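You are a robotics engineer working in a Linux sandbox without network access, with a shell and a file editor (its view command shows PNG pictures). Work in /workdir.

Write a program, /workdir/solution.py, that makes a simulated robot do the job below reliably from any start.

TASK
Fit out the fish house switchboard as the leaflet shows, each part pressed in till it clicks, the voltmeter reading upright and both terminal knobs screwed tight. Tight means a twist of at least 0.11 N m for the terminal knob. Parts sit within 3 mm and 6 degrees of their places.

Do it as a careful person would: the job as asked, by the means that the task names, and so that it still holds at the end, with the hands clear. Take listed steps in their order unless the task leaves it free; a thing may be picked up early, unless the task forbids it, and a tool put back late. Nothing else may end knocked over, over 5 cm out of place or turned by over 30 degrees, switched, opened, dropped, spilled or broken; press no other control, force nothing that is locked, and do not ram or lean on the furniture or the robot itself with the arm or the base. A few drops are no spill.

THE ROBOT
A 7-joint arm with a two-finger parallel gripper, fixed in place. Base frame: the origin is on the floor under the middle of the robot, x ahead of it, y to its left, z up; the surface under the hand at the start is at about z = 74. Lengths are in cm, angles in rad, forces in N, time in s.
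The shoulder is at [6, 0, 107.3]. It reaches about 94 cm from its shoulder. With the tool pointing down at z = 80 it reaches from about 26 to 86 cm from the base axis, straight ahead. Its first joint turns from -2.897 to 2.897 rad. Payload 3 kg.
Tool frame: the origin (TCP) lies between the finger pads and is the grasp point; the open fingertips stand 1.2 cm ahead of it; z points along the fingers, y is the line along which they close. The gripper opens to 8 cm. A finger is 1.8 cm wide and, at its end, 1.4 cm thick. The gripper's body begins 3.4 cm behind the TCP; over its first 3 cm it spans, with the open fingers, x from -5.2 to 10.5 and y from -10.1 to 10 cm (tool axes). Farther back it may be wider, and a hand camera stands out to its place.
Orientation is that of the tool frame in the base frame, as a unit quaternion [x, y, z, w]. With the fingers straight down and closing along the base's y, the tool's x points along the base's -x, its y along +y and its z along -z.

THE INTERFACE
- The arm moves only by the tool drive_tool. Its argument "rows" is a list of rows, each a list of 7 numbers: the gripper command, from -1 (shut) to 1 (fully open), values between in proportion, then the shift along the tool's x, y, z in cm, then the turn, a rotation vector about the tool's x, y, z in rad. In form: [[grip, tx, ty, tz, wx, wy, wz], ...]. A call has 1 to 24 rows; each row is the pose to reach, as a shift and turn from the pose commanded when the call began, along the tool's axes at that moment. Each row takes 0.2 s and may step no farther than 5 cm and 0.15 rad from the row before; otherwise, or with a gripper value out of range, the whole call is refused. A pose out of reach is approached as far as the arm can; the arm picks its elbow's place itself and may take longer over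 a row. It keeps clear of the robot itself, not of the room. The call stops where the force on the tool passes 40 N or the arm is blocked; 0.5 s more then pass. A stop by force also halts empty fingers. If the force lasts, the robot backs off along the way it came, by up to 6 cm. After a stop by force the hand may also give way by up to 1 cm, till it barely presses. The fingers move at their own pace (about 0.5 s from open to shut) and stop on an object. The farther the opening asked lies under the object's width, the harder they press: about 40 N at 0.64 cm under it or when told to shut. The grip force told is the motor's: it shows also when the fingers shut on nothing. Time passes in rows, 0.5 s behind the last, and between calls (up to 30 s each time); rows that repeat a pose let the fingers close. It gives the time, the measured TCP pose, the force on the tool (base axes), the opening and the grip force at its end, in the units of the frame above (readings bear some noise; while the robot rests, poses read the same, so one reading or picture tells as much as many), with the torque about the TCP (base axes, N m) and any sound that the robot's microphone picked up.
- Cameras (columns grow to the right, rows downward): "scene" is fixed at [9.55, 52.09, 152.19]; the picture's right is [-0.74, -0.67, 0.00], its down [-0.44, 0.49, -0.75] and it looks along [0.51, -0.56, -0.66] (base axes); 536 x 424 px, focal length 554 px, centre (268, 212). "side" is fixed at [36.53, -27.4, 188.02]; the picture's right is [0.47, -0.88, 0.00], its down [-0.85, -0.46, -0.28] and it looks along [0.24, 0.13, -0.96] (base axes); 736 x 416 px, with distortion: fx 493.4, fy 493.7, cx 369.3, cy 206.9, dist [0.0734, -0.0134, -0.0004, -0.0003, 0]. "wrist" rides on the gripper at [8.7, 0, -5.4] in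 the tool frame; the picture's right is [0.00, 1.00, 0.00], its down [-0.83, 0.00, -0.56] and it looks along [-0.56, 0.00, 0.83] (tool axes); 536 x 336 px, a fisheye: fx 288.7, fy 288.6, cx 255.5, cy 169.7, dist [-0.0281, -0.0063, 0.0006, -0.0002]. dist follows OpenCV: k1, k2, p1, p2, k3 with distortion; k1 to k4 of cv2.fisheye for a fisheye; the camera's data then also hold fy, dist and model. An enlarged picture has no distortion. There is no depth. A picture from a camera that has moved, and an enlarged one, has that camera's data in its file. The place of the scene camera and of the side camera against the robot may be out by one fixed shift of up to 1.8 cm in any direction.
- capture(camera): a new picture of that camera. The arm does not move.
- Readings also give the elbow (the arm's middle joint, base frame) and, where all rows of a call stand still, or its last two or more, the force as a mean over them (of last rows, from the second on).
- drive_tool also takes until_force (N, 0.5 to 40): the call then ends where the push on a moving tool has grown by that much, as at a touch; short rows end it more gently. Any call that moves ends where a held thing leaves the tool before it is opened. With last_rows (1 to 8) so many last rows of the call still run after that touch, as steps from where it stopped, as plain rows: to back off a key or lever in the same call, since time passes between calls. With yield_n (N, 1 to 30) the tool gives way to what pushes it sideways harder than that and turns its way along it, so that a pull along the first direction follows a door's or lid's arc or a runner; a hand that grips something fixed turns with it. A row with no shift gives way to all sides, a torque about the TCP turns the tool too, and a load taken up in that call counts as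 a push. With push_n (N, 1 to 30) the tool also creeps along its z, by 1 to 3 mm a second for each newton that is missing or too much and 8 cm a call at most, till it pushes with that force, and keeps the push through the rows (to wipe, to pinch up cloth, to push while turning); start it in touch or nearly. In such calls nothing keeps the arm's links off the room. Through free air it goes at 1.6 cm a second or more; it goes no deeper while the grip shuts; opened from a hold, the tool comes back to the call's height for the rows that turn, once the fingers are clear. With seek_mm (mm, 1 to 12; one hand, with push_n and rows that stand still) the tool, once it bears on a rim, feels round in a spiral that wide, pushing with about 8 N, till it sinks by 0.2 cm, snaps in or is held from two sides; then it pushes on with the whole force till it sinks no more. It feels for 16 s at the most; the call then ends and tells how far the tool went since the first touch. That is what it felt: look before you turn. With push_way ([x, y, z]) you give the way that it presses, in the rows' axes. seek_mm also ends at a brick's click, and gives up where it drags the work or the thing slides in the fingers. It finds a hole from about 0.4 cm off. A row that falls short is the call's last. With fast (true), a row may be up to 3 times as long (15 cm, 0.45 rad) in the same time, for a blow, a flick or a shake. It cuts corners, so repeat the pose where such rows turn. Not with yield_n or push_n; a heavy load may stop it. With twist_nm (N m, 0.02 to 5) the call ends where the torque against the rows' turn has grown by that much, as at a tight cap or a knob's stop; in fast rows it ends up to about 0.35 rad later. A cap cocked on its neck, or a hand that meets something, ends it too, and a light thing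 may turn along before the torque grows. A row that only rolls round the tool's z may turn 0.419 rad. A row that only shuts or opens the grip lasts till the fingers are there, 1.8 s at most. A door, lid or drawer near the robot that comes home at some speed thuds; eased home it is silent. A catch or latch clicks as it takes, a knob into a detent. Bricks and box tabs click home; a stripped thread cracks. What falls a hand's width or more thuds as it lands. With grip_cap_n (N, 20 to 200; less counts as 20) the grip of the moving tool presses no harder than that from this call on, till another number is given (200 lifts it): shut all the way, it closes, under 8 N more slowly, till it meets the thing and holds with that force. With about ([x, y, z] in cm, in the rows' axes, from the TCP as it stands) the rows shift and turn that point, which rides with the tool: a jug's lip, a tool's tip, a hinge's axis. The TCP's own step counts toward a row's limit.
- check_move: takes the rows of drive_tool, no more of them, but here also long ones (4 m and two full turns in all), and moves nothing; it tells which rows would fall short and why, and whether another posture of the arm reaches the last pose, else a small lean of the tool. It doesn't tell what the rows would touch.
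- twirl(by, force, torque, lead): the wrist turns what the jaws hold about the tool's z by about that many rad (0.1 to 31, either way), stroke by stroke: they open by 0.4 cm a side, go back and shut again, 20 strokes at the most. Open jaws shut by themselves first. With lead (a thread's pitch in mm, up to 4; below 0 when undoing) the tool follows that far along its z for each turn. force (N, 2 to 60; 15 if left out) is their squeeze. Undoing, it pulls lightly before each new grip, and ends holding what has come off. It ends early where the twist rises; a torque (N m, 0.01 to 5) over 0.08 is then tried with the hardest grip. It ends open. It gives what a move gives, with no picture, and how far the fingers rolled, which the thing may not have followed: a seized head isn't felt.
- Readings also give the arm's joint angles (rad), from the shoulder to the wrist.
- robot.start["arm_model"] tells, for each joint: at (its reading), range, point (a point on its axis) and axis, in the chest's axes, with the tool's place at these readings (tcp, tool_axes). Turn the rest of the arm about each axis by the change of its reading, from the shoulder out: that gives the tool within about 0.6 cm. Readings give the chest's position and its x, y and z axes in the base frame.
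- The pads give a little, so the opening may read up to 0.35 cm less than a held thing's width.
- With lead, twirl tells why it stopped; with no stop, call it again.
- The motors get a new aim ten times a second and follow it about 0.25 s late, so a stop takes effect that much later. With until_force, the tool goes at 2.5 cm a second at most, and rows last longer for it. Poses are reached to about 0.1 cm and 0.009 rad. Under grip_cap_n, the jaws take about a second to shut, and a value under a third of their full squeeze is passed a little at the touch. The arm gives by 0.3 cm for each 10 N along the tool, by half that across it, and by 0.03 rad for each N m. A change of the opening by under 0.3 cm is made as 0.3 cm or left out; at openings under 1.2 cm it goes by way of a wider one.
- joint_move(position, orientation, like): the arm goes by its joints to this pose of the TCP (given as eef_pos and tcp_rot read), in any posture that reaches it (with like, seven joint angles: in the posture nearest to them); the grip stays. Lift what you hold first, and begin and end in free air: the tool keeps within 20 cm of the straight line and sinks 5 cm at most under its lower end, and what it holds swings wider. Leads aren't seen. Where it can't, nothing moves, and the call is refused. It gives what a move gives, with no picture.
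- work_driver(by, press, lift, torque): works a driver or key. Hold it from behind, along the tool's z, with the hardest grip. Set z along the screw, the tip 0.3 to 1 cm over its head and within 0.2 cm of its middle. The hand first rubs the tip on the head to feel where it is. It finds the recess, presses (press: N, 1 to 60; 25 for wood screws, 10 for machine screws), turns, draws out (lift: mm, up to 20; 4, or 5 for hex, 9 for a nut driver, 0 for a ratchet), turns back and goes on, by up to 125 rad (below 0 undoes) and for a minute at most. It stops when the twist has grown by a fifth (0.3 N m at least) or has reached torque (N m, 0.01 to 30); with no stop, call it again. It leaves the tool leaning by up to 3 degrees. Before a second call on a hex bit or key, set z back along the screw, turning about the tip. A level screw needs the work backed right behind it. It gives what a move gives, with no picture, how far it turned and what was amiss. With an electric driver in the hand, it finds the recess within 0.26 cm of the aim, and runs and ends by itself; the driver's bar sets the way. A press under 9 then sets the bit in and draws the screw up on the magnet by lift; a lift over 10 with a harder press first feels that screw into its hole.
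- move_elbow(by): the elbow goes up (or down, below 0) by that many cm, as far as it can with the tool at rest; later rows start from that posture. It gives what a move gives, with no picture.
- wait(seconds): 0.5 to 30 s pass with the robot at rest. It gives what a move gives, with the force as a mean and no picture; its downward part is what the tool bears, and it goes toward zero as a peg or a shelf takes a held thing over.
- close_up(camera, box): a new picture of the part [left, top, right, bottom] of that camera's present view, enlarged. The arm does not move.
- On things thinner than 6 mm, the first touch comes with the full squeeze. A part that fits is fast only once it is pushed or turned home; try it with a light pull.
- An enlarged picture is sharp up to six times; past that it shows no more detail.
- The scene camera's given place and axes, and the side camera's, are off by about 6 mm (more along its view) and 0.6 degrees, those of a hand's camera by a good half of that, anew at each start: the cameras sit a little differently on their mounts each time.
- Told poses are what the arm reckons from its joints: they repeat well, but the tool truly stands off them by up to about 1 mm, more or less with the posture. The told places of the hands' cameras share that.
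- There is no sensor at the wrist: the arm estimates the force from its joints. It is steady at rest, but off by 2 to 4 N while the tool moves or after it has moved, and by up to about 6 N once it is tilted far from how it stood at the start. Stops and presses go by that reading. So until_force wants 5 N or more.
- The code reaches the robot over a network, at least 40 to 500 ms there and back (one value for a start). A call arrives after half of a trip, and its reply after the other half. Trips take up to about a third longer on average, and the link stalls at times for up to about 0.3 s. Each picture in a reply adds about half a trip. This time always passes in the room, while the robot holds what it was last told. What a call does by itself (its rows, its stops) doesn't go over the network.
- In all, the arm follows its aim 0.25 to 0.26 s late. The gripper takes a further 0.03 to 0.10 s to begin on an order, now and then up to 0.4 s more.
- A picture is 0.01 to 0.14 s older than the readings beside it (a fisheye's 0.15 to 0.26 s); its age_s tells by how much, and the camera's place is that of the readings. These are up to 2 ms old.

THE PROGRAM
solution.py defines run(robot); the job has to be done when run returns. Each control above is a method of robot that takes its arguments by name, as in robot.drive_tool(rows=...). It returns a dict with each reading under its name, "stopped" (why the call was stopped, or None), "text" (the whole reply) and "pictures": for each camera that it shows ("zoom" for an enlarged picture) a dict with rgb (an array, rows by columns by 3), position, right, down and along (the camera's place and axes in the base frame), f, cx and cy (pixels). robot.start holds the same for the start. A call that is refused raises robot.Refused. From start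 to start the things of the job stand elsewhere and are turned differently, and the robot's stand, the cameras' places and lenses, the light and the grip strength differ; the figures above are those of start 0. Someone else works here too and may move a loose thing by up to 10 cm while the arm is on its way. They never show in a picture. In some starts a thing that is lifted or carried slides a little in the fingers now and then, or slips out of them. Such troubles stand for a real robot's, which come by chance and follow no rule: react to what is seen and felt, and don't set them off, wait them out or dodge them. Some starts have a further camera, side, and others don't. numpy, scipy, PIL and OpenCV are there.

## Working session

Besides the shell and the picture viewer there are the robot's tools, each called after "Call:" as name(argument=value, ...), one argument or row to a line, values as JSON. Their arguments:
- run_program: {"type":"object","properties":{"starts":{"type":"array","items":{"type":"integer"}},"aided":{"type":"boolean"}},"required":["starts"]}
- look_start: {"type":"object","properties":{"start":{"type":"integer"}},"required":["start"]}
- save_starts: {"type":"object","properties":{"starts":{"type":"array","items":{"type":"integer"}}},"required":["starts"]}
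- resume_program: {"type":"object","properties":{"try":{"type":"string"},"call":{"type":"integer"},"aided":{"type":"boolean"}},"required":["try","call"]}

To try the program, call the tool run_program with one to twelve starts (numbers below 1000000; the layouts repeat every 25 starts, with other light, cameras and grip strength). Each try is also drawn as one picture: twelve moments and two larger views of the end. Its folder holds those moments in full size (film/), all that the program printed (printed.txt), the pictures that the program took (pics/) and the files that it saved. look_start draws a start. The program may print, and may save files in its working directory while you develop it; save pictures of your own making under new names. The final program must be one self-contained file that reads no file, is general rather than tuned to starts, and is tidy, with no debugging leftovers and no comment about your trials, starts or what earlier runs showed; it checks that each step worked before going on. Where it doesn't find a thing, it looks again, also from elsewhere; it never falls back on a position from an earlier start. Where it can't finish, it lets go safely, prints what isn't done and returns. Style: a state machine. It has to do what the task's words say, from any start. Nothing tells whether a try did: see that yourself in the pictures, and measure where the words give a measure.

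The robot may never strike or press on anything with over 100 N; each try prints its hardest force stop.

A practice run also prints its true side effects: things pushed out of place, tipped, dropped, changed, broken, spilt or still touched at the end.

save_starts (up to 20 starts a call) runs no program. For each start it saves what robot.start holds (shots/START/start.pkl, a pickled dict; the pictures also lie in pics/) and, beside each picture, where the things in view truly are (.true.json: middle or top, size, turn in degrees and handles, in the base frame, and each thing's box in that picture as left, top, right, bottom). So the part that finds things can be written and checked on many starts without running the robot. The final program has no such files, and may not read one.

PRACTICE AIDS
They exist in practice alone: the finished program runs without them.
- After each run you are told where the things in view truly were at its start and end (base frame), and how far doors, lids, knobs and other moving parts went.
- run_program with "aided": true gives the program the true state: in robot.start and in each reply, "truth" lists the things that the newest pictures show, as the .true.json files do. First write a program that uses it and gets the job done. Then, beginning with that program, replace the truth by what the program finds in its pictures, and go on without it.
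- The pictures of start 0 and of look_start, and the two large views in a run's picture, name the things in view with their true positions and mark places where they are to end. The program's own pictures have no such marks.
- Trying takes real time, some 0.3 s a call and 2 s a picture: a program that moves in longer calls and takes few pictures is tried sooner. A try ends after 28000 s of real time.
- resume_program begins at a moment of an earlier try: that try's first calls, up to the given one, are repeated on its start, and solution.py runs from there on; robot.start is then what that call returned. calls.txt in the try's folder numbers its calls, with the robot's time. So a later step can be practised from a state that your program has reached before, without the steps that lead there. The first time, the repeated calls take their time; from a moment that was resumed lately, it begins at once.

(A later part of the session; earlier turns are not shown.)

```bash
cd /workdir; cat src/a_geom.py src/b_models.py
```

```text
"""Fits out the fish house switchboard in the leaflet's order.

Lengths are in cm and poses are 4 x 4 matrices. Everything is found with the wrist
camera, by laying known shapes over its pictures.
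"""
import copy
import itertools
from collections import Counter
from dataclasses import dataclass, field
from enum import Enum, auto
from functools import cached_property

import cv2
import numpy as np
from scipy import ndimage
from scipy.spatial.transform import Rotation

X, Y, Z = np.eye(3)


# ---------------------------------------------------------------- poses

def pose(place=(0, 0, 0), axes=None):
    out = np.eye(4)
    out[:3, 3] = place
    if axes is not None:
        out[:3, :3] = axes
    return out


def poses_from(places, axes):
    out = np.tile(np.eye(4), (len(places), 1, 1))
    out[:, :3, 3], out[:, :3, :3] = places, axes
    return out


def turn(axis, degrees):
    return pose(axes=Rotation.from_rotvec(np.asarray(axis, float) * np.radians(degrees)).as_matrix())


def nudge(six):
    """The pose given by a shift and a rotation vector."""
    return pose(six[:3], Rotation.from_rotvec(six[3:]).as_matrix())


def as_six(transform):
    return np.r_[transform[:3, 3], Rotation.from_matrix(transform[:3, :3]).as_rotvec()]


def inverse(transform):
    back = transform[:3, :3].T
    return pose(-back @ transform[:3, 3], back)


def apply(transform, points):
    return np.asarray(points, float) @ transform[:3, :3].T + transform[:3, 3]


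def raised(transform, by):
    return pose(by * Z) @ transform


def unit(vectors):
    return vectors / np.maximum(np.linalg.norm(vectors, axis=-1, keepdims=True), 1e-12)


def heading(vector):
    return np.degrees(np.arctan2(vector[1], vector[0]))


def wrapped(degrees):
    return (degrees + 180) % 360 - 180


def angle_between(a, b):
    return np.degrees(np.arccos(np.clip(unit(a) @ unit(b), -1, 1)))


# ---------------------------------------------------------------- solids

class Solid:
    """A convex body of one paint: a stack of rings with equally many corners."""

    def __init__(self, rings, paint, fillet=0.0):
        rings = np.asarray(rings, float)
        self.paint, self.fillet, self.axes = paint, fillet, np.eye(3)
        levels, corners = rings.shape[:2]
        self.points = rings.reshape(-1, 3)
        self.middle = self.points.mean(0)
        self.radius = np.linalg.norm(self.points - self.middle, axis=1).max()
        onward = np.roll(rings, -1, axis=1)
        sides = np.cross(onward[:-1] - rings[:-1], rings[1:] - rings[:-1]).reshape(-1, 3)
        cap = np.cross(rings[0], onward[0]).sum(0)
        normals = unit(np.vstack([sides, cap, cap]))
        anchors = np.vstack([rings[:-1].reshape(-1, 3), rings[0, 0], rings[-1, 0]])
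        self.normals = normals * np.sign(((anchors - self.middle) * normals).sum(1))[:, None]
        self.offsets = (anchors * self.normals).sum(1)

        index = np.arange(levels * corners).reshape(levels, corners)
        walls = index[:-1]
        below = np.vstack([np.full(corners, len(sides)), walls])
        above = np.vstack([walls, np.full(corners, len(sides) + 1)])
        around = np.stack([index, np.roll(index, -1, 1), below, above], -1)
        upward = np.stack([walls, index[1:], np.roll(walls, 1, 1), walls], -1)
        self.is_print = np.linalg.norm(rings[-1].mean(0) - rings[0].mean(0)) < 0.02
        self.edges = around[-1] if self.is_print else np.vstack([around.reshape(-1, 4), upward.reshape(-1, 4)])

    def moved(self, transform, paint=None):
        out = copy.copy(self)
        out.paint, out.axes = paint or self.paint, transform[:3, :3] @ self.axes
        out.points, out.middle = apply(transform, self.points), apply(transform, self.middle)
        out.normals = self.normals @ transform[:3, :3].T
        out.offsets = self.offsets + out.normals @ transform[:3, 3]
        return out

    def hit(self, origin, rays):
        """How far each ray runs before it enters the body (infinite for a miss)."""
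        out = np.full(len(rays), np.inf)
        gap = self.middle - origin
        near = gap @ gap - (rays @ gap) ** 2 < self.radius ** 2
        slope = rays[near] @ self.normals.T
        reach = (self.offsets - self.normals @ origin) / np.where(np.abs(slope) < 1e-9, 1e-9, slope)
        enter = np.where(slope <= -1e-9, reach, -np.inf).max(1)
        leave = np.where(slope > -1e-9, reach, np.inf).min(1)
        out[near] = np.where((enter < leave) & (enter > 0), enter, np.inf)
        return out


def prism(outline, low, high, paint, fillet=0.0):
    outline = np.asarray(outline, float)
    return Solid([np.c_[outline, np.full(len(outline), z)] for z in (low, high)], paint, fillet)


def box(at, size, low, high, paint, fillet=0.0):
    return prism(np.add(at, np.multiply([(-1, -1), (1, -1), (1, 1), (-1, 1)], size) / 2), low, high, paint, fillet)


def lathe(at, profile, paint, corners=32):
    """A round body from its (radius, height) pairs."""
    angles = np.arange(corners) * 2 * np.pi / corners
    circle = np.c_[np.cos(angles), np.sin(angles)]
    return Solid([np.c_[np.add(at, r * circle), np.full(corners, z)] for r, z in profile], paint)


def patch(at, size, height, paint):
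    """A flat print: a rectangle, or a disc where the size is one number."""
    if np.ndim(size) == 0:
        return lathe(at, [(size / 2, height), (size / 2, height + 0.004)], paint)
    return box(at, size, height, height + 0.004, paint)


def moved(solids, transform, paint=None):
    return [solid.moved(transform, paint) for solid in solids]


def cast(solids, origin, rays):
    """For each ray, the index of the first solid that it meets (or -1) and the distance."""
    depths = np.array([solid.hit(origin, rays) for solid in solids])
    depth = depths.min(0)
    return np.where(np.isfinite(depth), depths.argmin(0), -1), depth


FAR = 3.0


class Blocks:
    """The boxes round some solids, for telling how near other boxes come to them."""

    def __init__(self, solids, grown=0.0):
        solids = [solid for solid in solids if not solid.is_print]
        low, high = (np.array([end(solid.points @ solid.axes, 0) for solid in solids]) for end in (np.min, np.max))
        self.axes, self.middles = np.array([solid.axes for solid in solids]), (low + high) / 2
        self.halves = (high - low) / 2 + grown
        self.poses = poses_from((self.axes @ self.middles[:, :, None])[:, :, 0], self.axes)

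    def gaps(self, poses, halves):
        """For each row of boxes, a lower bound of its distance from the nearest block, FAR at the most."""
        count, each = poses.shape[:2]
        poses, halves = poses.reshape(-1, 4, 4), np.broadcast_to(halves, (count, each, 3)).reshape(-1, 3)
        offsets = (poses[:, :3, 3] @ np.hstack(self.axes)).reshape(len(poses), -1, 3) - self.middles
        near = (np.abs(offsets) - self.halves).max(2) < np.linalg.norm(halves, axis=1)[:, None] + FAR
        theirs, mine = np.nonzero(near)
        own = poses[theirs, :3, :3].transpose(0, 2, 1) @ self.axes[mine]
        ways = unit(np.concatenate([np.broadcast_to(np.eye(3), own.shape), own]
                                   + [np.cross(axis, own) + 1e-6 * axis for axis in np.eye(3)], 1))
        apart = (np.abs(ways @ offsets[theirs, mine, :, None]) - np.abs(ways) @ self.halves[mine, :, None]
                 - np.abs(ways @ own.transpose(0, 2, 1)) @ halves[theirs, :, None])
        gaps = np.full(count, FAR)
        np.minimum.at(gaps, theirs // each, apart.max((1, 2)))
        return gaps

    def gaps_to(self, others, frames):
        """The same for other blocks, carried in each of the frames."""
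        return self.gaps(frames[:, None] @ others.poses, others.halves)

    def lowest(self, frames):
        """The height of the lowest corner, with the blocks carried in each of the frames."""
        ups = (frames[:, None] @ self.poses)[:, :, 2]
        return (ups[:, :, 3] - (np.abs(ups[:, :, :3]) * self.halves).sum(2)).min(1)


# ---------------------------------------------------------------- the things

# The board's frame lies in the middle of its top, x to the right and y up as its print reads.
BOARD_SIZE, BOARD_HEIGHT = (30.0, 19.0), 4.2
COLUMNS, ROUND_ROW, RELAY_ROW, ROCKER_ROW = (-11.5, -5.8, -0.1), 5.8, 0.0, -6.0
FUSE_BLOCK = (9.3, -3.0)
FUSE_SLOTS = [(FUSE_BLOCK[0] + dx, FUSE_BLOCK[1] + dy) for dy in (2.6, 0, -2.6) for dx in (-1.25, 1.25)]
FUSE_COLOURS = ("red", "yellow", "blue", "red", "yellow", "blue")
STUDS = {"red": (6.8, 6.2), "dark": (11.8, 6.2)}
RIM_HEIGHT, SOCKET_HEIGHT, STUD_FOOT, STUD_TOP = 0.2, 1.4, 0.8, 1.7
FOUR = [(a, b) for a in (-1, 1) for b in (-1, 1)]


def board_solids():
    solids = [box((0, 0), BOARD_SIZE, -BOARD_HEIGHT, 0, "grey")]
    solids += [box((side * 16.1, 0), (2.2, 3.0), -BOARD_HEIGHT, 0.7 - BOARD_HEIGHT, "any") for side in (-1, 1)]
    for at in [(x, ROUND_ROW) for x in COLUMNS] + [(COLUMNS[2], RELAY_ROW)]:
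        solids.append(lathe(at, [(2.0, 0), (2.0, RIM_HEIGHT)], "dark"))
    solids += [box((x, ROCKER_ROW), (2.9, 3.9), 0, RIM_HEIGHT, "dark") for x in COLUMNS]
    for x in COLUMNS[:2]:
        solids.append(box((x, RELAY_ROW), (3.4, 3.4), 0, SOCKET_HEIGHT, "slate"))
        solids += [patch((x + 0.8 * a, RELAY_ROW + 0.8 * b), (0.97, 0.38), SOCKET_HEIGHT, "recess") for a, b in FOUR]
    solids += [box(FUSE_BLOCK, (5.0, 7.8), 0, 0.38, "dark"), box(FUSE_BLOCK, (5.0, 7.8), 0.38, SOCKET_HEIGHT, "white")]
    for (x, y), colour in zip(FUSE_SLOTS, FUSE_COLOURS):
        solids.append(patch((x, y), (1.7, 0.33), SOCKET_HEIGHT, "recess"))
        solids.append(patch((x + np.sign(x - FUSE_BLOCK[0]) * 2.75, y), (1.6, 1.2), 0, colour + " print"))
    for colour, at in STUDS.items():
        solids.append(lathe(at, [(1.09, 0), (1.09, STUD_FOOT - 0.1), (0.99, STUD_FOOT)], colour))
        solids.append(patch(at, 1.2, STUD_FOOT, "brass"))
        solids.append(lathe(at, [(0.3, STUD_FOOT), (0.3, STUD_TOP)], "any", 12))
    return solids


BOARD = board_solids()

# The rack's frame lies in the middle of its top.
RACK_HEIGHT = 1.8
RACK_SLOTS = [(x, y) for y in (-1.8, 1.8) for x in (-4.2, 0, 4.2)]
RACK = ([box((0, 0), (12.8, 7.2), -RACK_HEIGHT, 0, "timber")]
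        + [patch(at, (1.64, 0.17), 0, "slit") for at in RACK_SLOTS])

# The leaflet's frame lies in the middle of its foot, on the bench, y pointing away from its reader.
LEAFLET_SIZE, LEAFLET_LEAN = (42.0, 30.0), 28.0
LEAFLET = [box((0, LEAFLET_SIZE[1] / 2), LEAFLET_SIZE, -0.3, 0, "paper").moved(turn(X, 90 - LEAFLET_LEAN))]
LEAFLET_FOOT = ([box((0, 6), (LEAFLET_SIZE[0], 12), -0.3, 0, "paper").moved(turn(X, 90 - LEAFLET_LEAN))]
                + [box((0, -1.5), (LEAFLET_SIZE[0] + 6, 3), -0.1, 0, "bench")]
                + [box((side * 22.5, 3), (3, 6), -0.1, 0, "bench") for side in (-1, 1)])
EASEL = [box((0, (y + 15) / 2), (LEAFLET_SIZE[0], 15 - y), 0, 1.88 * y, "any") for y in (3, 6, 9, 12)]

# The board is screwed to the middle of its bench. The walls and the shelf keep to these bounds round it.
BENCH_HALF = (68.0, 40.0)
WALLS = [box((0, 60), (400, 40), -80, 100, "any"), box((88, 0), (40, 400), -80, 100, "any"),
         box((0, 51), (400, 40), 31, 100, "any")]


@dataclass(frozen=True, eq=False)
class Grip:
    """A way to hold a part: the line along which the jaws close, the spot, the width there, and if it bears a push."""
    axis: np.ndarray
    height: float
    width: float
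    firm: bool = True


@dataclass(eq=False)
class Kind:
    """A sort of part. Its frame lies in the face that it is seated on, z pointing out of the board.

    It looks the same after a turn of `repeat` degrees. Over its seat, it begins to go in at the height
    `entry` and then sinks freely down to the height `catch`.
    """
    name: str
    family: str
    colour: str
    solids: list
    grips: list
    lying: list
    repeat: int
    entry: float
    catch: float
    points: np.ndarray = field(init=False)
    rests: list = field(init=False)

    def __post_init__(self):
        self.points = np.vstack([solid.points for solid in self.solids if not solid.is_print])
        self.middle = (self.points.min(0) + self.points.max(0)) / 2
        self.radius = np.linalg.norm(self.points - self.middle, axis=1).max()
        self.depth = -self.points[:, 2].min()
        self.top = self.points[:, 2].max()
        self.hull = [box(self.middle[:2], np.ptp(self.points, axis=0)[:2], -self.depth, self.top, "any")]
        self.is_round = self.family in ("round", "knob")
        self.rests = [self.settled(attitude) for attitude in [np.eye(4)] + self.lying]

    def settled(self, attitude):
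        """The pose in which the part, turned like that, rests on z = 0 with its middle over the origin."""
        shift = -apply(attitude, self.middle)
        shift[2] = -apply(attitude, self.points)[:, 2].min()
        return pose(shift) @ attitude


def blade(at, width, length, thickness):
    half, tip = width / 2, 0.12
    outline = [(-half, 0), (-half, tip - length), (tip - half, -length),
               (half - tip, -length), (half, tip - length), (half, 0)]
    return prism(outline, -thickness / 2, thickness / 2, "metal").moved(pose((*at, 0)) @ turn(X, 90))


def all_round(height, width):
    return [Grip(turn(Z, angle)[:3, 0], height, width) for angle in range(0, 180, 15)]


UPSIDE_DOWN = turn(X, 180)


def fuse(colour):
    solids = [box((0, 0), (1.85, 0.46), 0, 1.02, colour, 0.04), box((0, 0), (1.9, 0.5), 1.02, 1.23, colour, 0.04)]
    solids += [blade((side * 0.465, 0), 0.52, 0.65, 0.065) for side in (-1, 1)]
    return Kind(colour + " fuse", "fuse", colour, solids, [Grip(X, 1.0, 1.88, False), Grip(Y, 0.55, 0.48)],
                [turn(X, 89), turn(Y, 90), UPSIDE_DOWN], 180, 0.65, 0.38)


def relay():
    solids = [box((0, 0), (2.8, 2.8), 0, 2.5, "ivory", 0.12)]
    solids += [blade((0.8 * a, 0.8 * b), 0.63, 1.1, 0.08) for a, b in FOUR]
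    solids += [patch((0, side * 1.05), (2.5, 0.2), 2.5, "ink") for side in (-1, 1)]
    grips = [Grip(axis, height, 2.8, firm) for axis in (X, Y) for height, firm in ((1.3, True), (2.1, False))]
    return Kind("relay", "relay", "pale", solids, grips, [turn(Y, 90), turn(X, 90), UPSIDE_DOWN], 180, 1.1, 0.5)


def rocker(colour):
    solids = [box((0, 0), (2.0, 3.02), -1.98, 0, "dark", 0.17), box((0, 0), (2.44, 3.47), 0, 0.9, colour, 0.1)]
    for side in (-1, 1):
        wedge = [(0, 0.9), (side * 1.34, 0.9), (side * 1.34, 1.29), (0, 1.05)]
        solids.append(prism(wedge, -0.96, 0.96, colour).moved(turn(Z, 90) @ turn(X, 90)))
    return Kind(colour + " rocker", "rocker", colour, solids, [Grip(X, 0.5, 2.44), Grip(Y, 0.5, 3.47)],
                [turn(Y, 82.8), turn(X, 82.8), UPSIDE_DOWN], 180, 2.0, 0.2)


def round_part(name, colour, head_paint, face, repeat):
    solids = [lathe((0, 0), [(1.23, -2.6), (1.41, -2.42), (1.41, 0)], "dark"),
              lathe((0, 0), [(1.8, 0), (1.8, 0.88), (1.68, 1.0)], head_paint)] + face
    lying = [turn(Y, 81.1)] + ([UPSIDE_DOWN] if name != "lamp" else [])
    return Kind(name, "round", colour, solids, all_round(0.5, 3.6), lying, repeat, 2.6, 0.15)


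def dial():
    pivot = pose((0, -0.19, 0))
    marks = [patch((0, 0), 3.0, 1.0, "white"),
             prism([(-0.11, -1.18), (0.11, -1.18), (0.21, -0.37), (-0.21, -0.37)], 1.004, 1.008, "ink")]
    marks += [patch((0, 1.22), (0.08, 0.27), 1.004, "ink").moved(pivot @ turn(Z, a)) for a in (-61, -30, 0, 30, 61)]
    return marks + [patch((0, 0.58), (0.09, 1.16), 1.008, "red print").moved(pivot @ turn(Z, 69))]


def knob(colour):
    solids = [lathe((0, 0), [(1.0, 0), (1.0, 1.52), (0.81, 1.79)], colour), patch((0, 0), 1.0, -0.004, "brass")]
    solids[1] = solids[1].moved(pose((0, 0, -0.004)) @ UPSIDE_DOWN)
    name = "red knob" if colour == "red" else "black knob"
    return Kind(name, "knob", colour, solids, all_round(0.85, 2.0), [turn(Y, 90), UPSIDE_DOWN], 0, 0.9, 0.58)


FUSES = {colour: fuse(colour) for colour in ("red", "yellow", "blue")}
ROCKERS = {colour: rocker(colour) for colour in ("green", "blue", "red")}
KNOBS = {colour: knob(colour) for colour in STUDS}
RELAY = relay()
COVER = Kind("fuse cover", "cover", "pale",
             [box((0, 0), (5.66, 8.45), 0, 2.4, "clear", 0.05), patch((0, 0), (2.8, 1.0), 2.4, "white")],
             [Grip(X, 1.35, 5.66)], [turn(Y, 90), turn(X, 90)], 180, 0.8, 0.15)
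VOLTMETER = round_part("voltmeter", "pale", "chrome", dial(), 360)
CHARGER = round_part("USB charger", "blue", "blue",
                     [patch((0, side * 0.45), (1.27, 0.48), 1.0, "ink") for side in (-1, 1)], 180)
OUTLET = round_part("power outlet", "dark", "dark",
                    [patch((0, 0), 2.39, 1.0, "metal"), patch((0, 0), 2.08, 1.004, "dark"),
                     patch((0, 0), 0.5, 1.008, "brass")], 0)
LAMP = round_part("lamp", "orange", "orange",
                  [lathe((0, 0), [(1.5 * np.cos(a), 1.0 + 1.12 * np.sin(a)) for a in np.radians([0, 20, 40, 60, 78])],
                         "orange", 24)], 0)

# The leaflet's steps in their order: each part with its place on the board.
STEPS = ([(FUSES[colour], pose((*at, SOCKET_HEIGHT))) for at, colour in zip(FUSE_SLOTS, FUSE_COLOURS)]
         + [(COVER, pose((*FUSE_BLOCK, 0.6)))]
         + [(KNOBS[colour], pose((*at, STUD_FOOT))) for colour, at in STUDS.items()]
         + [(kind, pose((x, ROUND_ROW, RIM_HEIGHT))) for kind, x in zip((VOLTMETER, CHARGER, OUTLET), COLUMNS)]
         + [(LAMP, pose((COLUMNS[2], RELAY_ROW, RIM_HEIGHT)))]
         + [(RELAY, pose((x, RELAY_ROW, SOCKET_HEIGHT))) for x in COLUMNS[:2]]
         + [(kind, pose((x, ROCKER_ROW, RIM_HEIGHT))) for kind, x in zip(ROCKERS.values(), COLUMNS)])
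KINDS = list(dict.fromkeys(kind for kind, _ in STEPS))

# The hand, in the tool's frame.
FULL_OPENING, TIP, PAD_HALF = 8.0, 1.2, 0.9
CAMERA_MOUNT = pose((8.66, 0, -5.32)) @ turn(Y, -34.16) @ turn(Z, 90)
HAND_BODY = [box((0, 0), (4.0, 20.2), -6.5, -3.4, "any"), box((0, 0), (6.2, 20.4), -12.0, -6.5, "any"),
             box((-4.0, 0), (2.5, 3.6), -9.8, -5.6, "any"), box((0, 0), (9.0, 9.0), -26.0, -12.0, "any"),
             box((0, 0), (3.1, 3.1), -2.6, 0.05, "any").moved(CAMERA_MOUNT),
             box((0, 0), (8.0, 1.8), -0.8, 0.8, "any").moved(pose((5.8, 0, -9.0)) @ turn(Y, -30))]


def fingers(opening, grown=0.0):
    solids = []
    for side in (-1, 1):
        for inner, outer, half, back, front in ((0, 1.45, PAD_HALF, -0.9, TIP), (0.7, 2.7, 1.05, -3.4, -0.9)):
            solids.append(box((0, side * (opening + inner + outer) / 2), np.add((2 * half, outer - inner), 2 * grown),
                              back - grown, front + grown, "any"))
    return solids
```

```bash
cd /workdir; cat src/c_vision.py
```

```text
# ---------------------------------------------------------------- colours

WOOD = np.array([170.0, 128.0, 84.0])

# Clusters of colour, once the bench is balanced to WOOD: the middle and the spread of
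# log(red / green), log(green / blue) and log(green).
CLUSTERS = [
    ("wood", (0.27, 0.39, 4.85), (0.04, 0.05, 0.28)),
    ("wood", (0.32, 0.44, 4.45), (0.05, 0.06, 0.25)),
    ("red", (1.25, 0.30, 3.90), (0.28, 0.16, 0.40)),
    ("orange", (0.60, 1.25, 4.65), (0.09, 0.42, 0.45)),
    ("yellow", (0.26, 1.45, 5.00), (0.07, 0.38, 0.35)),
    ("green", (-0.65, 0.72, 4.75), (0.32, 0.20, 0.50)),
    ("blue", (-0.40, -0.44, 4.55), (0.20, 0.15, 0.45)),
    ("dark", (0.10, 0.07, 3.80), (0.08, 0.08, 0.40)),
    ("dark", (0.23, 0.26, 3.60), (0.08, 0.11, 0.35)),
    ("pale", (0.07, 0.08, 5.05), (0.06, 0.07, 0.38)),
    ("pale", (0.16, 0.21, 4.95), (0.05, 0.06, 0.32)),
]
TONES = list(dict.fromkeys(name for name, _, _ in CLUSTERS))

# How well each tone speaks for a paint, from -1 (also for all that are left out) to 1.
SHOWS = {
    "red": {"red": 1, "dark": -0.3, "orange": -0.3},
    "orange": {"orange": 1, "red": 0, "wood": -0.6},
    "yellow": {"yellow": 1, "wood": -0.6},
    "green": {"green": 1, "dark": -0.2},
    "blue": {"blue": 1, "dark": -0.3},
    "dark": {"dark": 1, "pale": -0.2, "wood": -0.7},
    "ink": {"dark": 1, "pale": -0.5, "wood": -0.2},
    "slit": {"dark": 1, "wood": 0},
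    "recess": {"dark": 1, "pale": 0, "blue": 0},
    "grey": {"pale": 1, "dark": 0.5},
    "white": {"pale": 1, "dark": -0.5, "wood": -0.6},
    "clear": {"pale": 1, "dark": 0, "wood": -0.6},
    "ivory": {"pale": 1, "wood": -0.15},
    "slate": {"blue": 1, "pale": 0, "dark": 0},
    "metal": {"pale": 1, "dark": 0.2, "wood": -0.1},
    "chrome": {"pale": 0.3, "dark": 0.2, "wood": 0, "orange": -0.5},
    "brass": {"yellow": 1, "orange": 1, "wood": 0.3, "pale": 0},
    "timber": {"wood": 0},
    "bench": {tone: 0 for tone in TONES} | {"wood": 1, "pale": -1},
    "paper": {tone: 0.3 for tone in TONES} | {"pale": 1, "wood": -1},
    "any": {tone: 0 for tone in TONES},
}
SHOWS |= {colour + " print": {colour: 1, "pale": 0, "dark": 0, "wood": 0} for colour in ("red", "yellow", "blue")}
EVIDENCE = {paint: np.array([tones.get(tone, -1) for tone in TONES], np.float32) for paint, tones in SHOWS.items()}


def tones_of(rgb):
    """Each tone's share of every pixel."""
    logs = np.log(rgb + 8.0, dtype=np.float32)
    traits = np.stack([logs[..., 0] - logs[..., 1], logs[..., 1] - logs[..., 2], logs[..., 1]], -1)
    shares = np.zeros((*rgb.shape[:-1], len(TONES)), np.float32)
    for tone, middle, spread in CLUSTERS:
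        off = (((traits - np.float32(middle)) / np.float32(spread)) ** 2).sum(-1)
        shares[..., TONES.index(tone)] += (1 + off / 12) ** -7.5 / np.prod(spread)
    return shares / (shares.sum(-1, keepdims=True) + 1e-30)


def bench_balance(rgb):
    """The gains that bring the bench in this picture to WOOD."""
    pixels = rgb.reshape(-1, 3)[::7].astype(float) + 1
    warm = pixels[(pixels[:, 0] > 1.35 * pixels[:, 2]) & (pixels[:, 1] > 50)]
    return WOOD / np.median(warm if len(warm) > 100 else pixels, 0)


# ---------------------------------------------------------------- pictures

@dataclass
class Lens:
    """What is learnt about the wrist camera: how it truly sits on its mount, and its colour gains."""
    seating: np.ndarray = field(default_factory=lambda: np.eye(4))
    gains: np.ndarray = field(default_factory=lambda: np.ones(3))


class View:
    """An enlarged wrist picture with its camera."""

    def __init__(self, picture, lens, opening):
        self.raw, self.lens, self.opening = picture["rgb"], lens, opening
        self.f, self.centre = picture["f"], np.array([picture["cx"], picture["cy"]]) - 0.5
        axes = Rotation.from_matrix(np.c_[picture["right"], picture["down"], picture["along"]]).as_matrix()
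        self.told = pose(picture["position"], axes)
        self.tool = self.told @ inverse(CAMERA_MOUNT)
        self.shape = self.raw.shape[:2]

    @property
    def camera(self):
        return self.told @ self.lens.seating

    @property
    def eye(self):
        return self.camera[:3, 3]

    @cached_property
    def balanced(self):
        """The picture with the bench brought to WOOD. Overexposed red is told from the other two colours."""
        rgb = self.raw.astype(np.float32) * np.float32(self.lens.gains)
        likely = rgb[..., 1] * np.clip(rgb[..., 1] / (rgb[..., 2] + 1), 1, 1.45) ** 0.65
        rgb[..., 0] = np.maximum(rgb[..., 0], likely * (self.raw[..., 0] > 246))
        sample = rgb[::8, ::8]
        wood = tones_of(sample)[..., 0] > 0.8
        return rgb * np.float32(np.clip(WOOD[1] / np.median(sample[wood, 1]), 0.7, 1.4) if wood.mean() > 0.25 else 1)

    def colours(self, blur=0.7):
        return cv2.GaussianBlur(self.balanced, (0, 0), blur)

    def pixels_of(self, seen):
        """Pixels of points that are given in the camera's frame."""
        return seen[..., :2] / np.maximum(seen[..., 2:], 0.5) * self.f + self.centre

    def project(self, points):
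        return self.pixels_of(apply(inverse(self.camera), points))

    def on_level(self, pixels, height):
        rays = np.c_[(np.atleast_2d(pixels) - self.centre) / self.f, np.ones(len(np.atleast_2d(pixels)))]
        rays = rays @ self.camera[:3, :3].T
        return self.eye + rays * ((height - self.eye[2]) / np.minimum(rays[:, 2], -1e-3))[:, None]

    def hand(self, grown=0.1):
        return moved(fingers(self.opening, grown), self.tool)

    def shadow_of(self, solids):
        """The pixels that the solids cover."""
        mask = np.zeros(self.shape, np.uint8)
        for solid in solids:
            if not solid.is_print:
                fill(mask, self.project(solid.points), 1)
        return mask > 0

    def open_pixels(self, hidden_by=()):
        """The pixels that show neither the hand nor the given solids."""
        mask = ~self.shadow_of(self.hand(0.4) + list(hidden_by))
        mask[max(0, int(self.centre[1] + 0.68 * self.f)):] = False
        return mask

    def flatten(self, middle, half, step, hidden_by=()):
        """The colours as they lie on the level plane round a point (rows along y), and where they show."""
        offsets = (np.arange(2 * int(half / step) + 1) - int(half / step)) * step
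        points = middle + np.stack([*np.meshgrid(offsets, offsets), np.zeros((len(offsets),) * 2)], -1)
        where = self.project(points).astype(np.float32)
        blur = max(0.5, 0.35 * step * self.f / np.linalg.norm(middle - self.eye))
        rgb = cv2.remap(self.colours(blur), where, None, cv2.INTER_LINEAR)
        return rgb, cv2.remap(self.open_pixels(hidden_by).astype(np.uint8), where, None, cv2.INTER_NEAREST)

    def flat_tones(self, middle, half, step, hidden_by=()):
        rgb, shown = self.flatten(middle, half, step, hidden_by)
        return tones_of(rgb) * shown[..., None]


def fill(canvas, pixels, value):
    corners = cv2.convexHull(np.round(np.clip(pixels, -2e4, 2e4) * 8).astype(np.int32))
    cv2.fillConvexPoly(canvas, corners, value, shift=3)


def back_to_front(solids, eye):
    """The order in which to paint solids that are stacked along their frame's z."""
    order = sorted(range(len(solids)), key=lambda i: -abs(solids[i].middle[2] - eye[2]))
    return [i for i in order if not solids[i].is_print or solids[i].normals[-1] @ eye > solids[i].offsets[-1]]


# ---------------------------------------------------------------- rough search

@dataclass
class Match:
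    score: float
    share: float
    pose: np.ndarray


def search(view, solids, attitudes, middle, reach, step, hidden_by=()):
    """Slides each attitude of a shape over the level plane round a point.

    An attitude is the shape's pose with that point's x and y taken as zero. Returns the best match
    of each, scored by the colours and edges that speak for it and by their share of the whole.
    """
    corners = np.vstack([solid.points for solid in solids])
    starts = np.cumsum([0] + [len(solid.points) for solid in solids])
    under = pose((middle[0], middle[1], 0))
    flat = []
    for attitude in attitudes:
        rays = apply(under @ attitude, corners) - view.eye
        flat.append((view.eye + rays * ((middle[2] - view.eye[2]) / rays[:, 2:]) - middle)[:, :2] / step)
    size, slide = int(np.abs(flat).max()) + 2, int(reach / step)
    rgb, shown = view.flatten(middle, (size + slide + 0.5) * step, step, hidden_by)
    tones, root = tones_of(rgb) * shown[..., None], np.sqrt(rgb + 20)
    slopes = np.linalg.norm(np.concatenate(np.gradient(root, axis=(0, 1)), 2), axis=2) / root.mean(2)
    edges = 2 * (np.minimum(slopes / 0.05, 1) - 0.35) * cv2.erode(shown, np.ones((3, 3), np.uint8))
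    paints = list(dict.fromkeys(solid.paint for solid in solids))
    evidence = [np.ascontiguousarray(tones @ EVIDENCE[paint]) for paint in paints]
    matches = []
    for attitude, pixels in zip(attitudes, flat):
        stencil = np.zeros((2 * size + 1,) * 2, np.uint8)
        for i in back_to_front(solids, apply(inverse(under @ attitude), view.eye)):
            fill(stencil, pixels[starts[i]:starts[i + 1]] + size, paints.index(solids[i].paint) + 1)
        borders = cv2.morphologyEx(stencil, cv2.MORPH_GRADIENT, cv2.getStructuringElement(cv2.MORPH_CROSS, (3, 3))) > 0
        scores, whole = cv2.matchTemplate(edges, borders.astype(np.float32), cv2.TM_CCORR), borders.sum() + 1
        for k, paint in enumerate(paints):
            mask = (stencil == k + 1).astype(np.float32)
            scores += cv2.matchTemplate(evidence[k], mask, cv2.TM_CCORR)
            whole += mask.sum() * EVIDENCE[paint].max()
        _, best, _, where = cv2.minMaxLoc(scores)
        shift = (np.array(where) - len(scores) // 2) * step
        matches.append(Match(best * step ** 2, best / whole, pose((*shift, 0)) @ under @ attitude))
    return matches


def best_of(matches):
    return max(matches, key=lambda match: match.score)


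# ---------------------------------------------------------------- fine fit to edges

def outline(solids, eye, spacing, blockers=()):
    """Points on the edges that show from the eye, with outward normals and the paint inside them."""
    points, normals, owners = [], [], []
    for k, solid in enumerate(solids):
        facing = solid.normals @ eye > solid.offsets
        edges = solid.edges
        edges = edges[:len(edges) * facing[-1]] if solid.is_print else edges[facing[edges[:, 2]] != facing[edges[:, 3]]]
        first, run = solid.points[edges[:, 0]], solid.points[edges[:, 1]] - solid.points[edges[:, 0]]
        lengths = np.linalg.norm(run, axis=1)
        if lengths.sum() < spacing:
            continue
        marks = np.arange(spacing / 2, lengths.sum(), spacing)
        edge = np.searchsorted(np.cumsum(lengths), marks)
        left = np.cumsum(lengths)[edge] - marks
        keep = np.minimum(left, lengths[edge] - left) >= solid.fillet
        edge, left = edge[keep], left[keep]
        out = unit(np.cross(run[edge], first[edge] - eye))
        out *= np.sign(((first[edge] - solid.middle) * out).sum(1))[:, None]
        corner = sum(np.abs((out * solid.normals[edges[edge, side]]).sum(1)) for side in (2, 3)) - 1
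        points.append(first[edge] + run[edge] * (1 - left / lengths[edge])[:, None])
        normals.append(np.c_[out, solid.fillet * corner])
        owners.append(np.full(len(edge), k))
    if not points:
        return np.zeros((0, 3)), np.zeros((0, 3)), np.zeros(0, str)
    points, normals, owners = np.vstack(points), np.vstack(normals), np.concatenate(owners)
    normals, rounding = normals[:, :3], normals[:, 3:]
    everything = list(solids) + list(blockers)
    paints = np.array([solid.paint for solid in solids] + ["any"] * len(blockers) + ["nothing"])
    inside, _ = cast(everything, eye, unit(points - 0.015 * normals - eye))
    outside, behind = cast(everything, eye, unit(points + 0.04 * normals - eye))
    covered = (paints[outside] == "any") & (behind < np.linalg.norm(points - eye, axis=1) + 0.5)
    keep = (inside == owners) & (paints[outside] != paints[owners]) & (paints[owners] != "any") & ~covered
    return (points - normals * rounding)[keep], normals[keep], paints[owners[keep]]


def find_edges(colours, pixels, normals, paints, reach):
    """For each point, how far along its normal the likeliest edge lies, and how clear it is (0 to 1)."""
    steps = np.arange(-reach - 3, reach + 3.5)
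    line = pixels[:, None] + steps[None, :, None] * normals[:, None]
    aside = normals[:, None, ::-1] * (-1.5, 1.5)
    profile = sum(cv2.remap(colours, (line + k * aside).astype(np.float32), None, cv2.INTER_LINEAR,
                            borderMode=cv2.BORDER_REPLICATE) for k in (-1, 0, 1)) / 3
    root = np.sqrt(profile + 20)
    slope = np.linalg.norm(root[:, 2:] - root[:, :-2], axis=2) / root[:, 1:-1].mean(2)
    fits = (tones_of(profile) * np.array([EVIDENCE[paint] for paint in paints])[:, None]).sum(2)
    drop = np.clip(fits[:, :-6] - fits[:, 6:], -0.2, 1)
    before, here, after = slope[:, 1:-3], slope[:, 2:-2], slope[:, 3:-1]
    steps = steps[3:-3]
    merit = np.minimum(here, 0.5) * (0.3 + drop) * np.exp(-0.5 * (steps / reach) ** 2)
    merit *= (here >= before) & (here >= after)
    rows, k = np.arange(len(pixels)), merit.argmax(1)
    a, b, c = before[rows, k], here[rows, k], after[rows, k]
    offsets = steps[k] + np.clip(0.5 * (a - c) / np.minimum(a - 2 * b + c, -1e-6), -0.5, 0.5)
    return offsets, np.clip((b - 0.015) / 0.06, 0, 1) * (merit[rows, k] > 0)


@dataclass
class Fit:
    values: np.ndarray
    support: float
    length: float
    doubt: np.ndarray


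def align(solids, views, place, spread, reach, spacing=0.1, blockers=lambda view: ()):
    """Lays a shape's edges on those of the pictures.

    place(values, view) gives the shape's pose in a view's camera; the values start at zero and are
    expected to stay within their spread. The fit tells what share of the outline found an edge, how
    long that outline is and how uncertain each value remains.
    """
    spread = np.asarray(spread, float)
    values = np.zeros(len(spread))
    pictures = [view.colours() for view in views]
    in_front = [moved(view.hand() + list(blockers(view)), inverse(view.camera)) for view in views]
    support, length, doubt = 0.0, 0.0, spread
    for stage in np.geomspace(reach, 0.04, 3 + int(np.log2(reach / 0.04))):
        slopes, misses, weights, grains = [], [], [], []
        for view, colours, front in zip(views, pictures, in_front):
            seen = place(values, view)
            points, normals, paints = outline(solids, inverse(seen)[:3, 3], spacing, moved(front, inverse(seen)))
            ahead = apply(seen, points)
            pixels = view.pixels_of(ahead)
            shown = ((pixels > 3) & (pixels < np.array(view.shape[::-1]) - 4)).all(1) & (ahead[:, 2] > 2)
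            shown &= ahead[:, 1] < 0.7 * ahead[:, 2]
            if shown.sum() < 3:
                continue
            points, normals, paints, pixels = points[shown], normals[shown], paints[shown], pixels[shown]
            normals = unit(view.pixels_of(apply(seen, points + 0.01 * normals)) - pixels)
            grain = np.median(ahead[shown, 2]) / view.f
            offsets, clearness = find_edges(colours, pixels, normals, paints, max(2, round(stage / grain)))
            shifts = [view.pixels_of(apply(place(values + 1e-5 * one, view), points)) - pixels
                      for one in np.eye(len(values))]
            slopes.append((np.array(shifts) * normals).sum(2).T * grain / 1e-5)
            misses.append(offsets * grain)
            weights.append(clearness)
            grains.append(np.full(len(offsets), max(0.6 * grain, 0.012)))
        if not slopes:
            return Fit(values, 0.0, 0.0, spread)
        slopes, misses, weights, grains = (np.concatenate(part) for part in (slopes, misses, weights, grains))
        change = np.zeros(len(values))
        for _ in range(6):
            trust = weights * spacing / (2 * grains) ** 2
            trust = trust / (1 + ((misses - slopes @ change) / np.maximum(grains, stage / 3)) ** 2)
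            normal = slopes.T @ (slopes * trust[:, None]) + np.diag(spread ** -2)
            change = np.linalg.solve(normal, slopes.T @ (trust * misses) - values / spread ** 2)
        values = values + change
        support = np.mean(weights * (np.abs(misses - slopes @ change) < 2.5 * grains))
        length, doubt = len(misses) * spacing, np.sqrt(np.diag(np.linalg.inv(normal)))
    return Fit(values, support, length, doubt)


def about(guess, middle, values):
    """The guess, shifted and turned about a point of it along the base's axes."""
    pivot = pose(apply(guess, middle))
    return pivot @ nudge(values) @ inverse(pivot) @ guess


def refine(solids, views, guess, spread, reach, middle=(0, 0, 0), **options):
    """The pose near the guess that fits the pictures best, and the fit."""
    fit = align(solids, views, lambda values, view: inverse(view.camera) @ about(guess, middle, values),
                spread, reach, **options)
    return about(guess, middle, fit.values), fit


def on_a_level(shift, degrees, height=0.03):
    """The spread of a pose that is free only to slide and turn on what it rests on."""
    return [shift, shift, height, 0.002, 0.002, np.radians(degrees)]
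```

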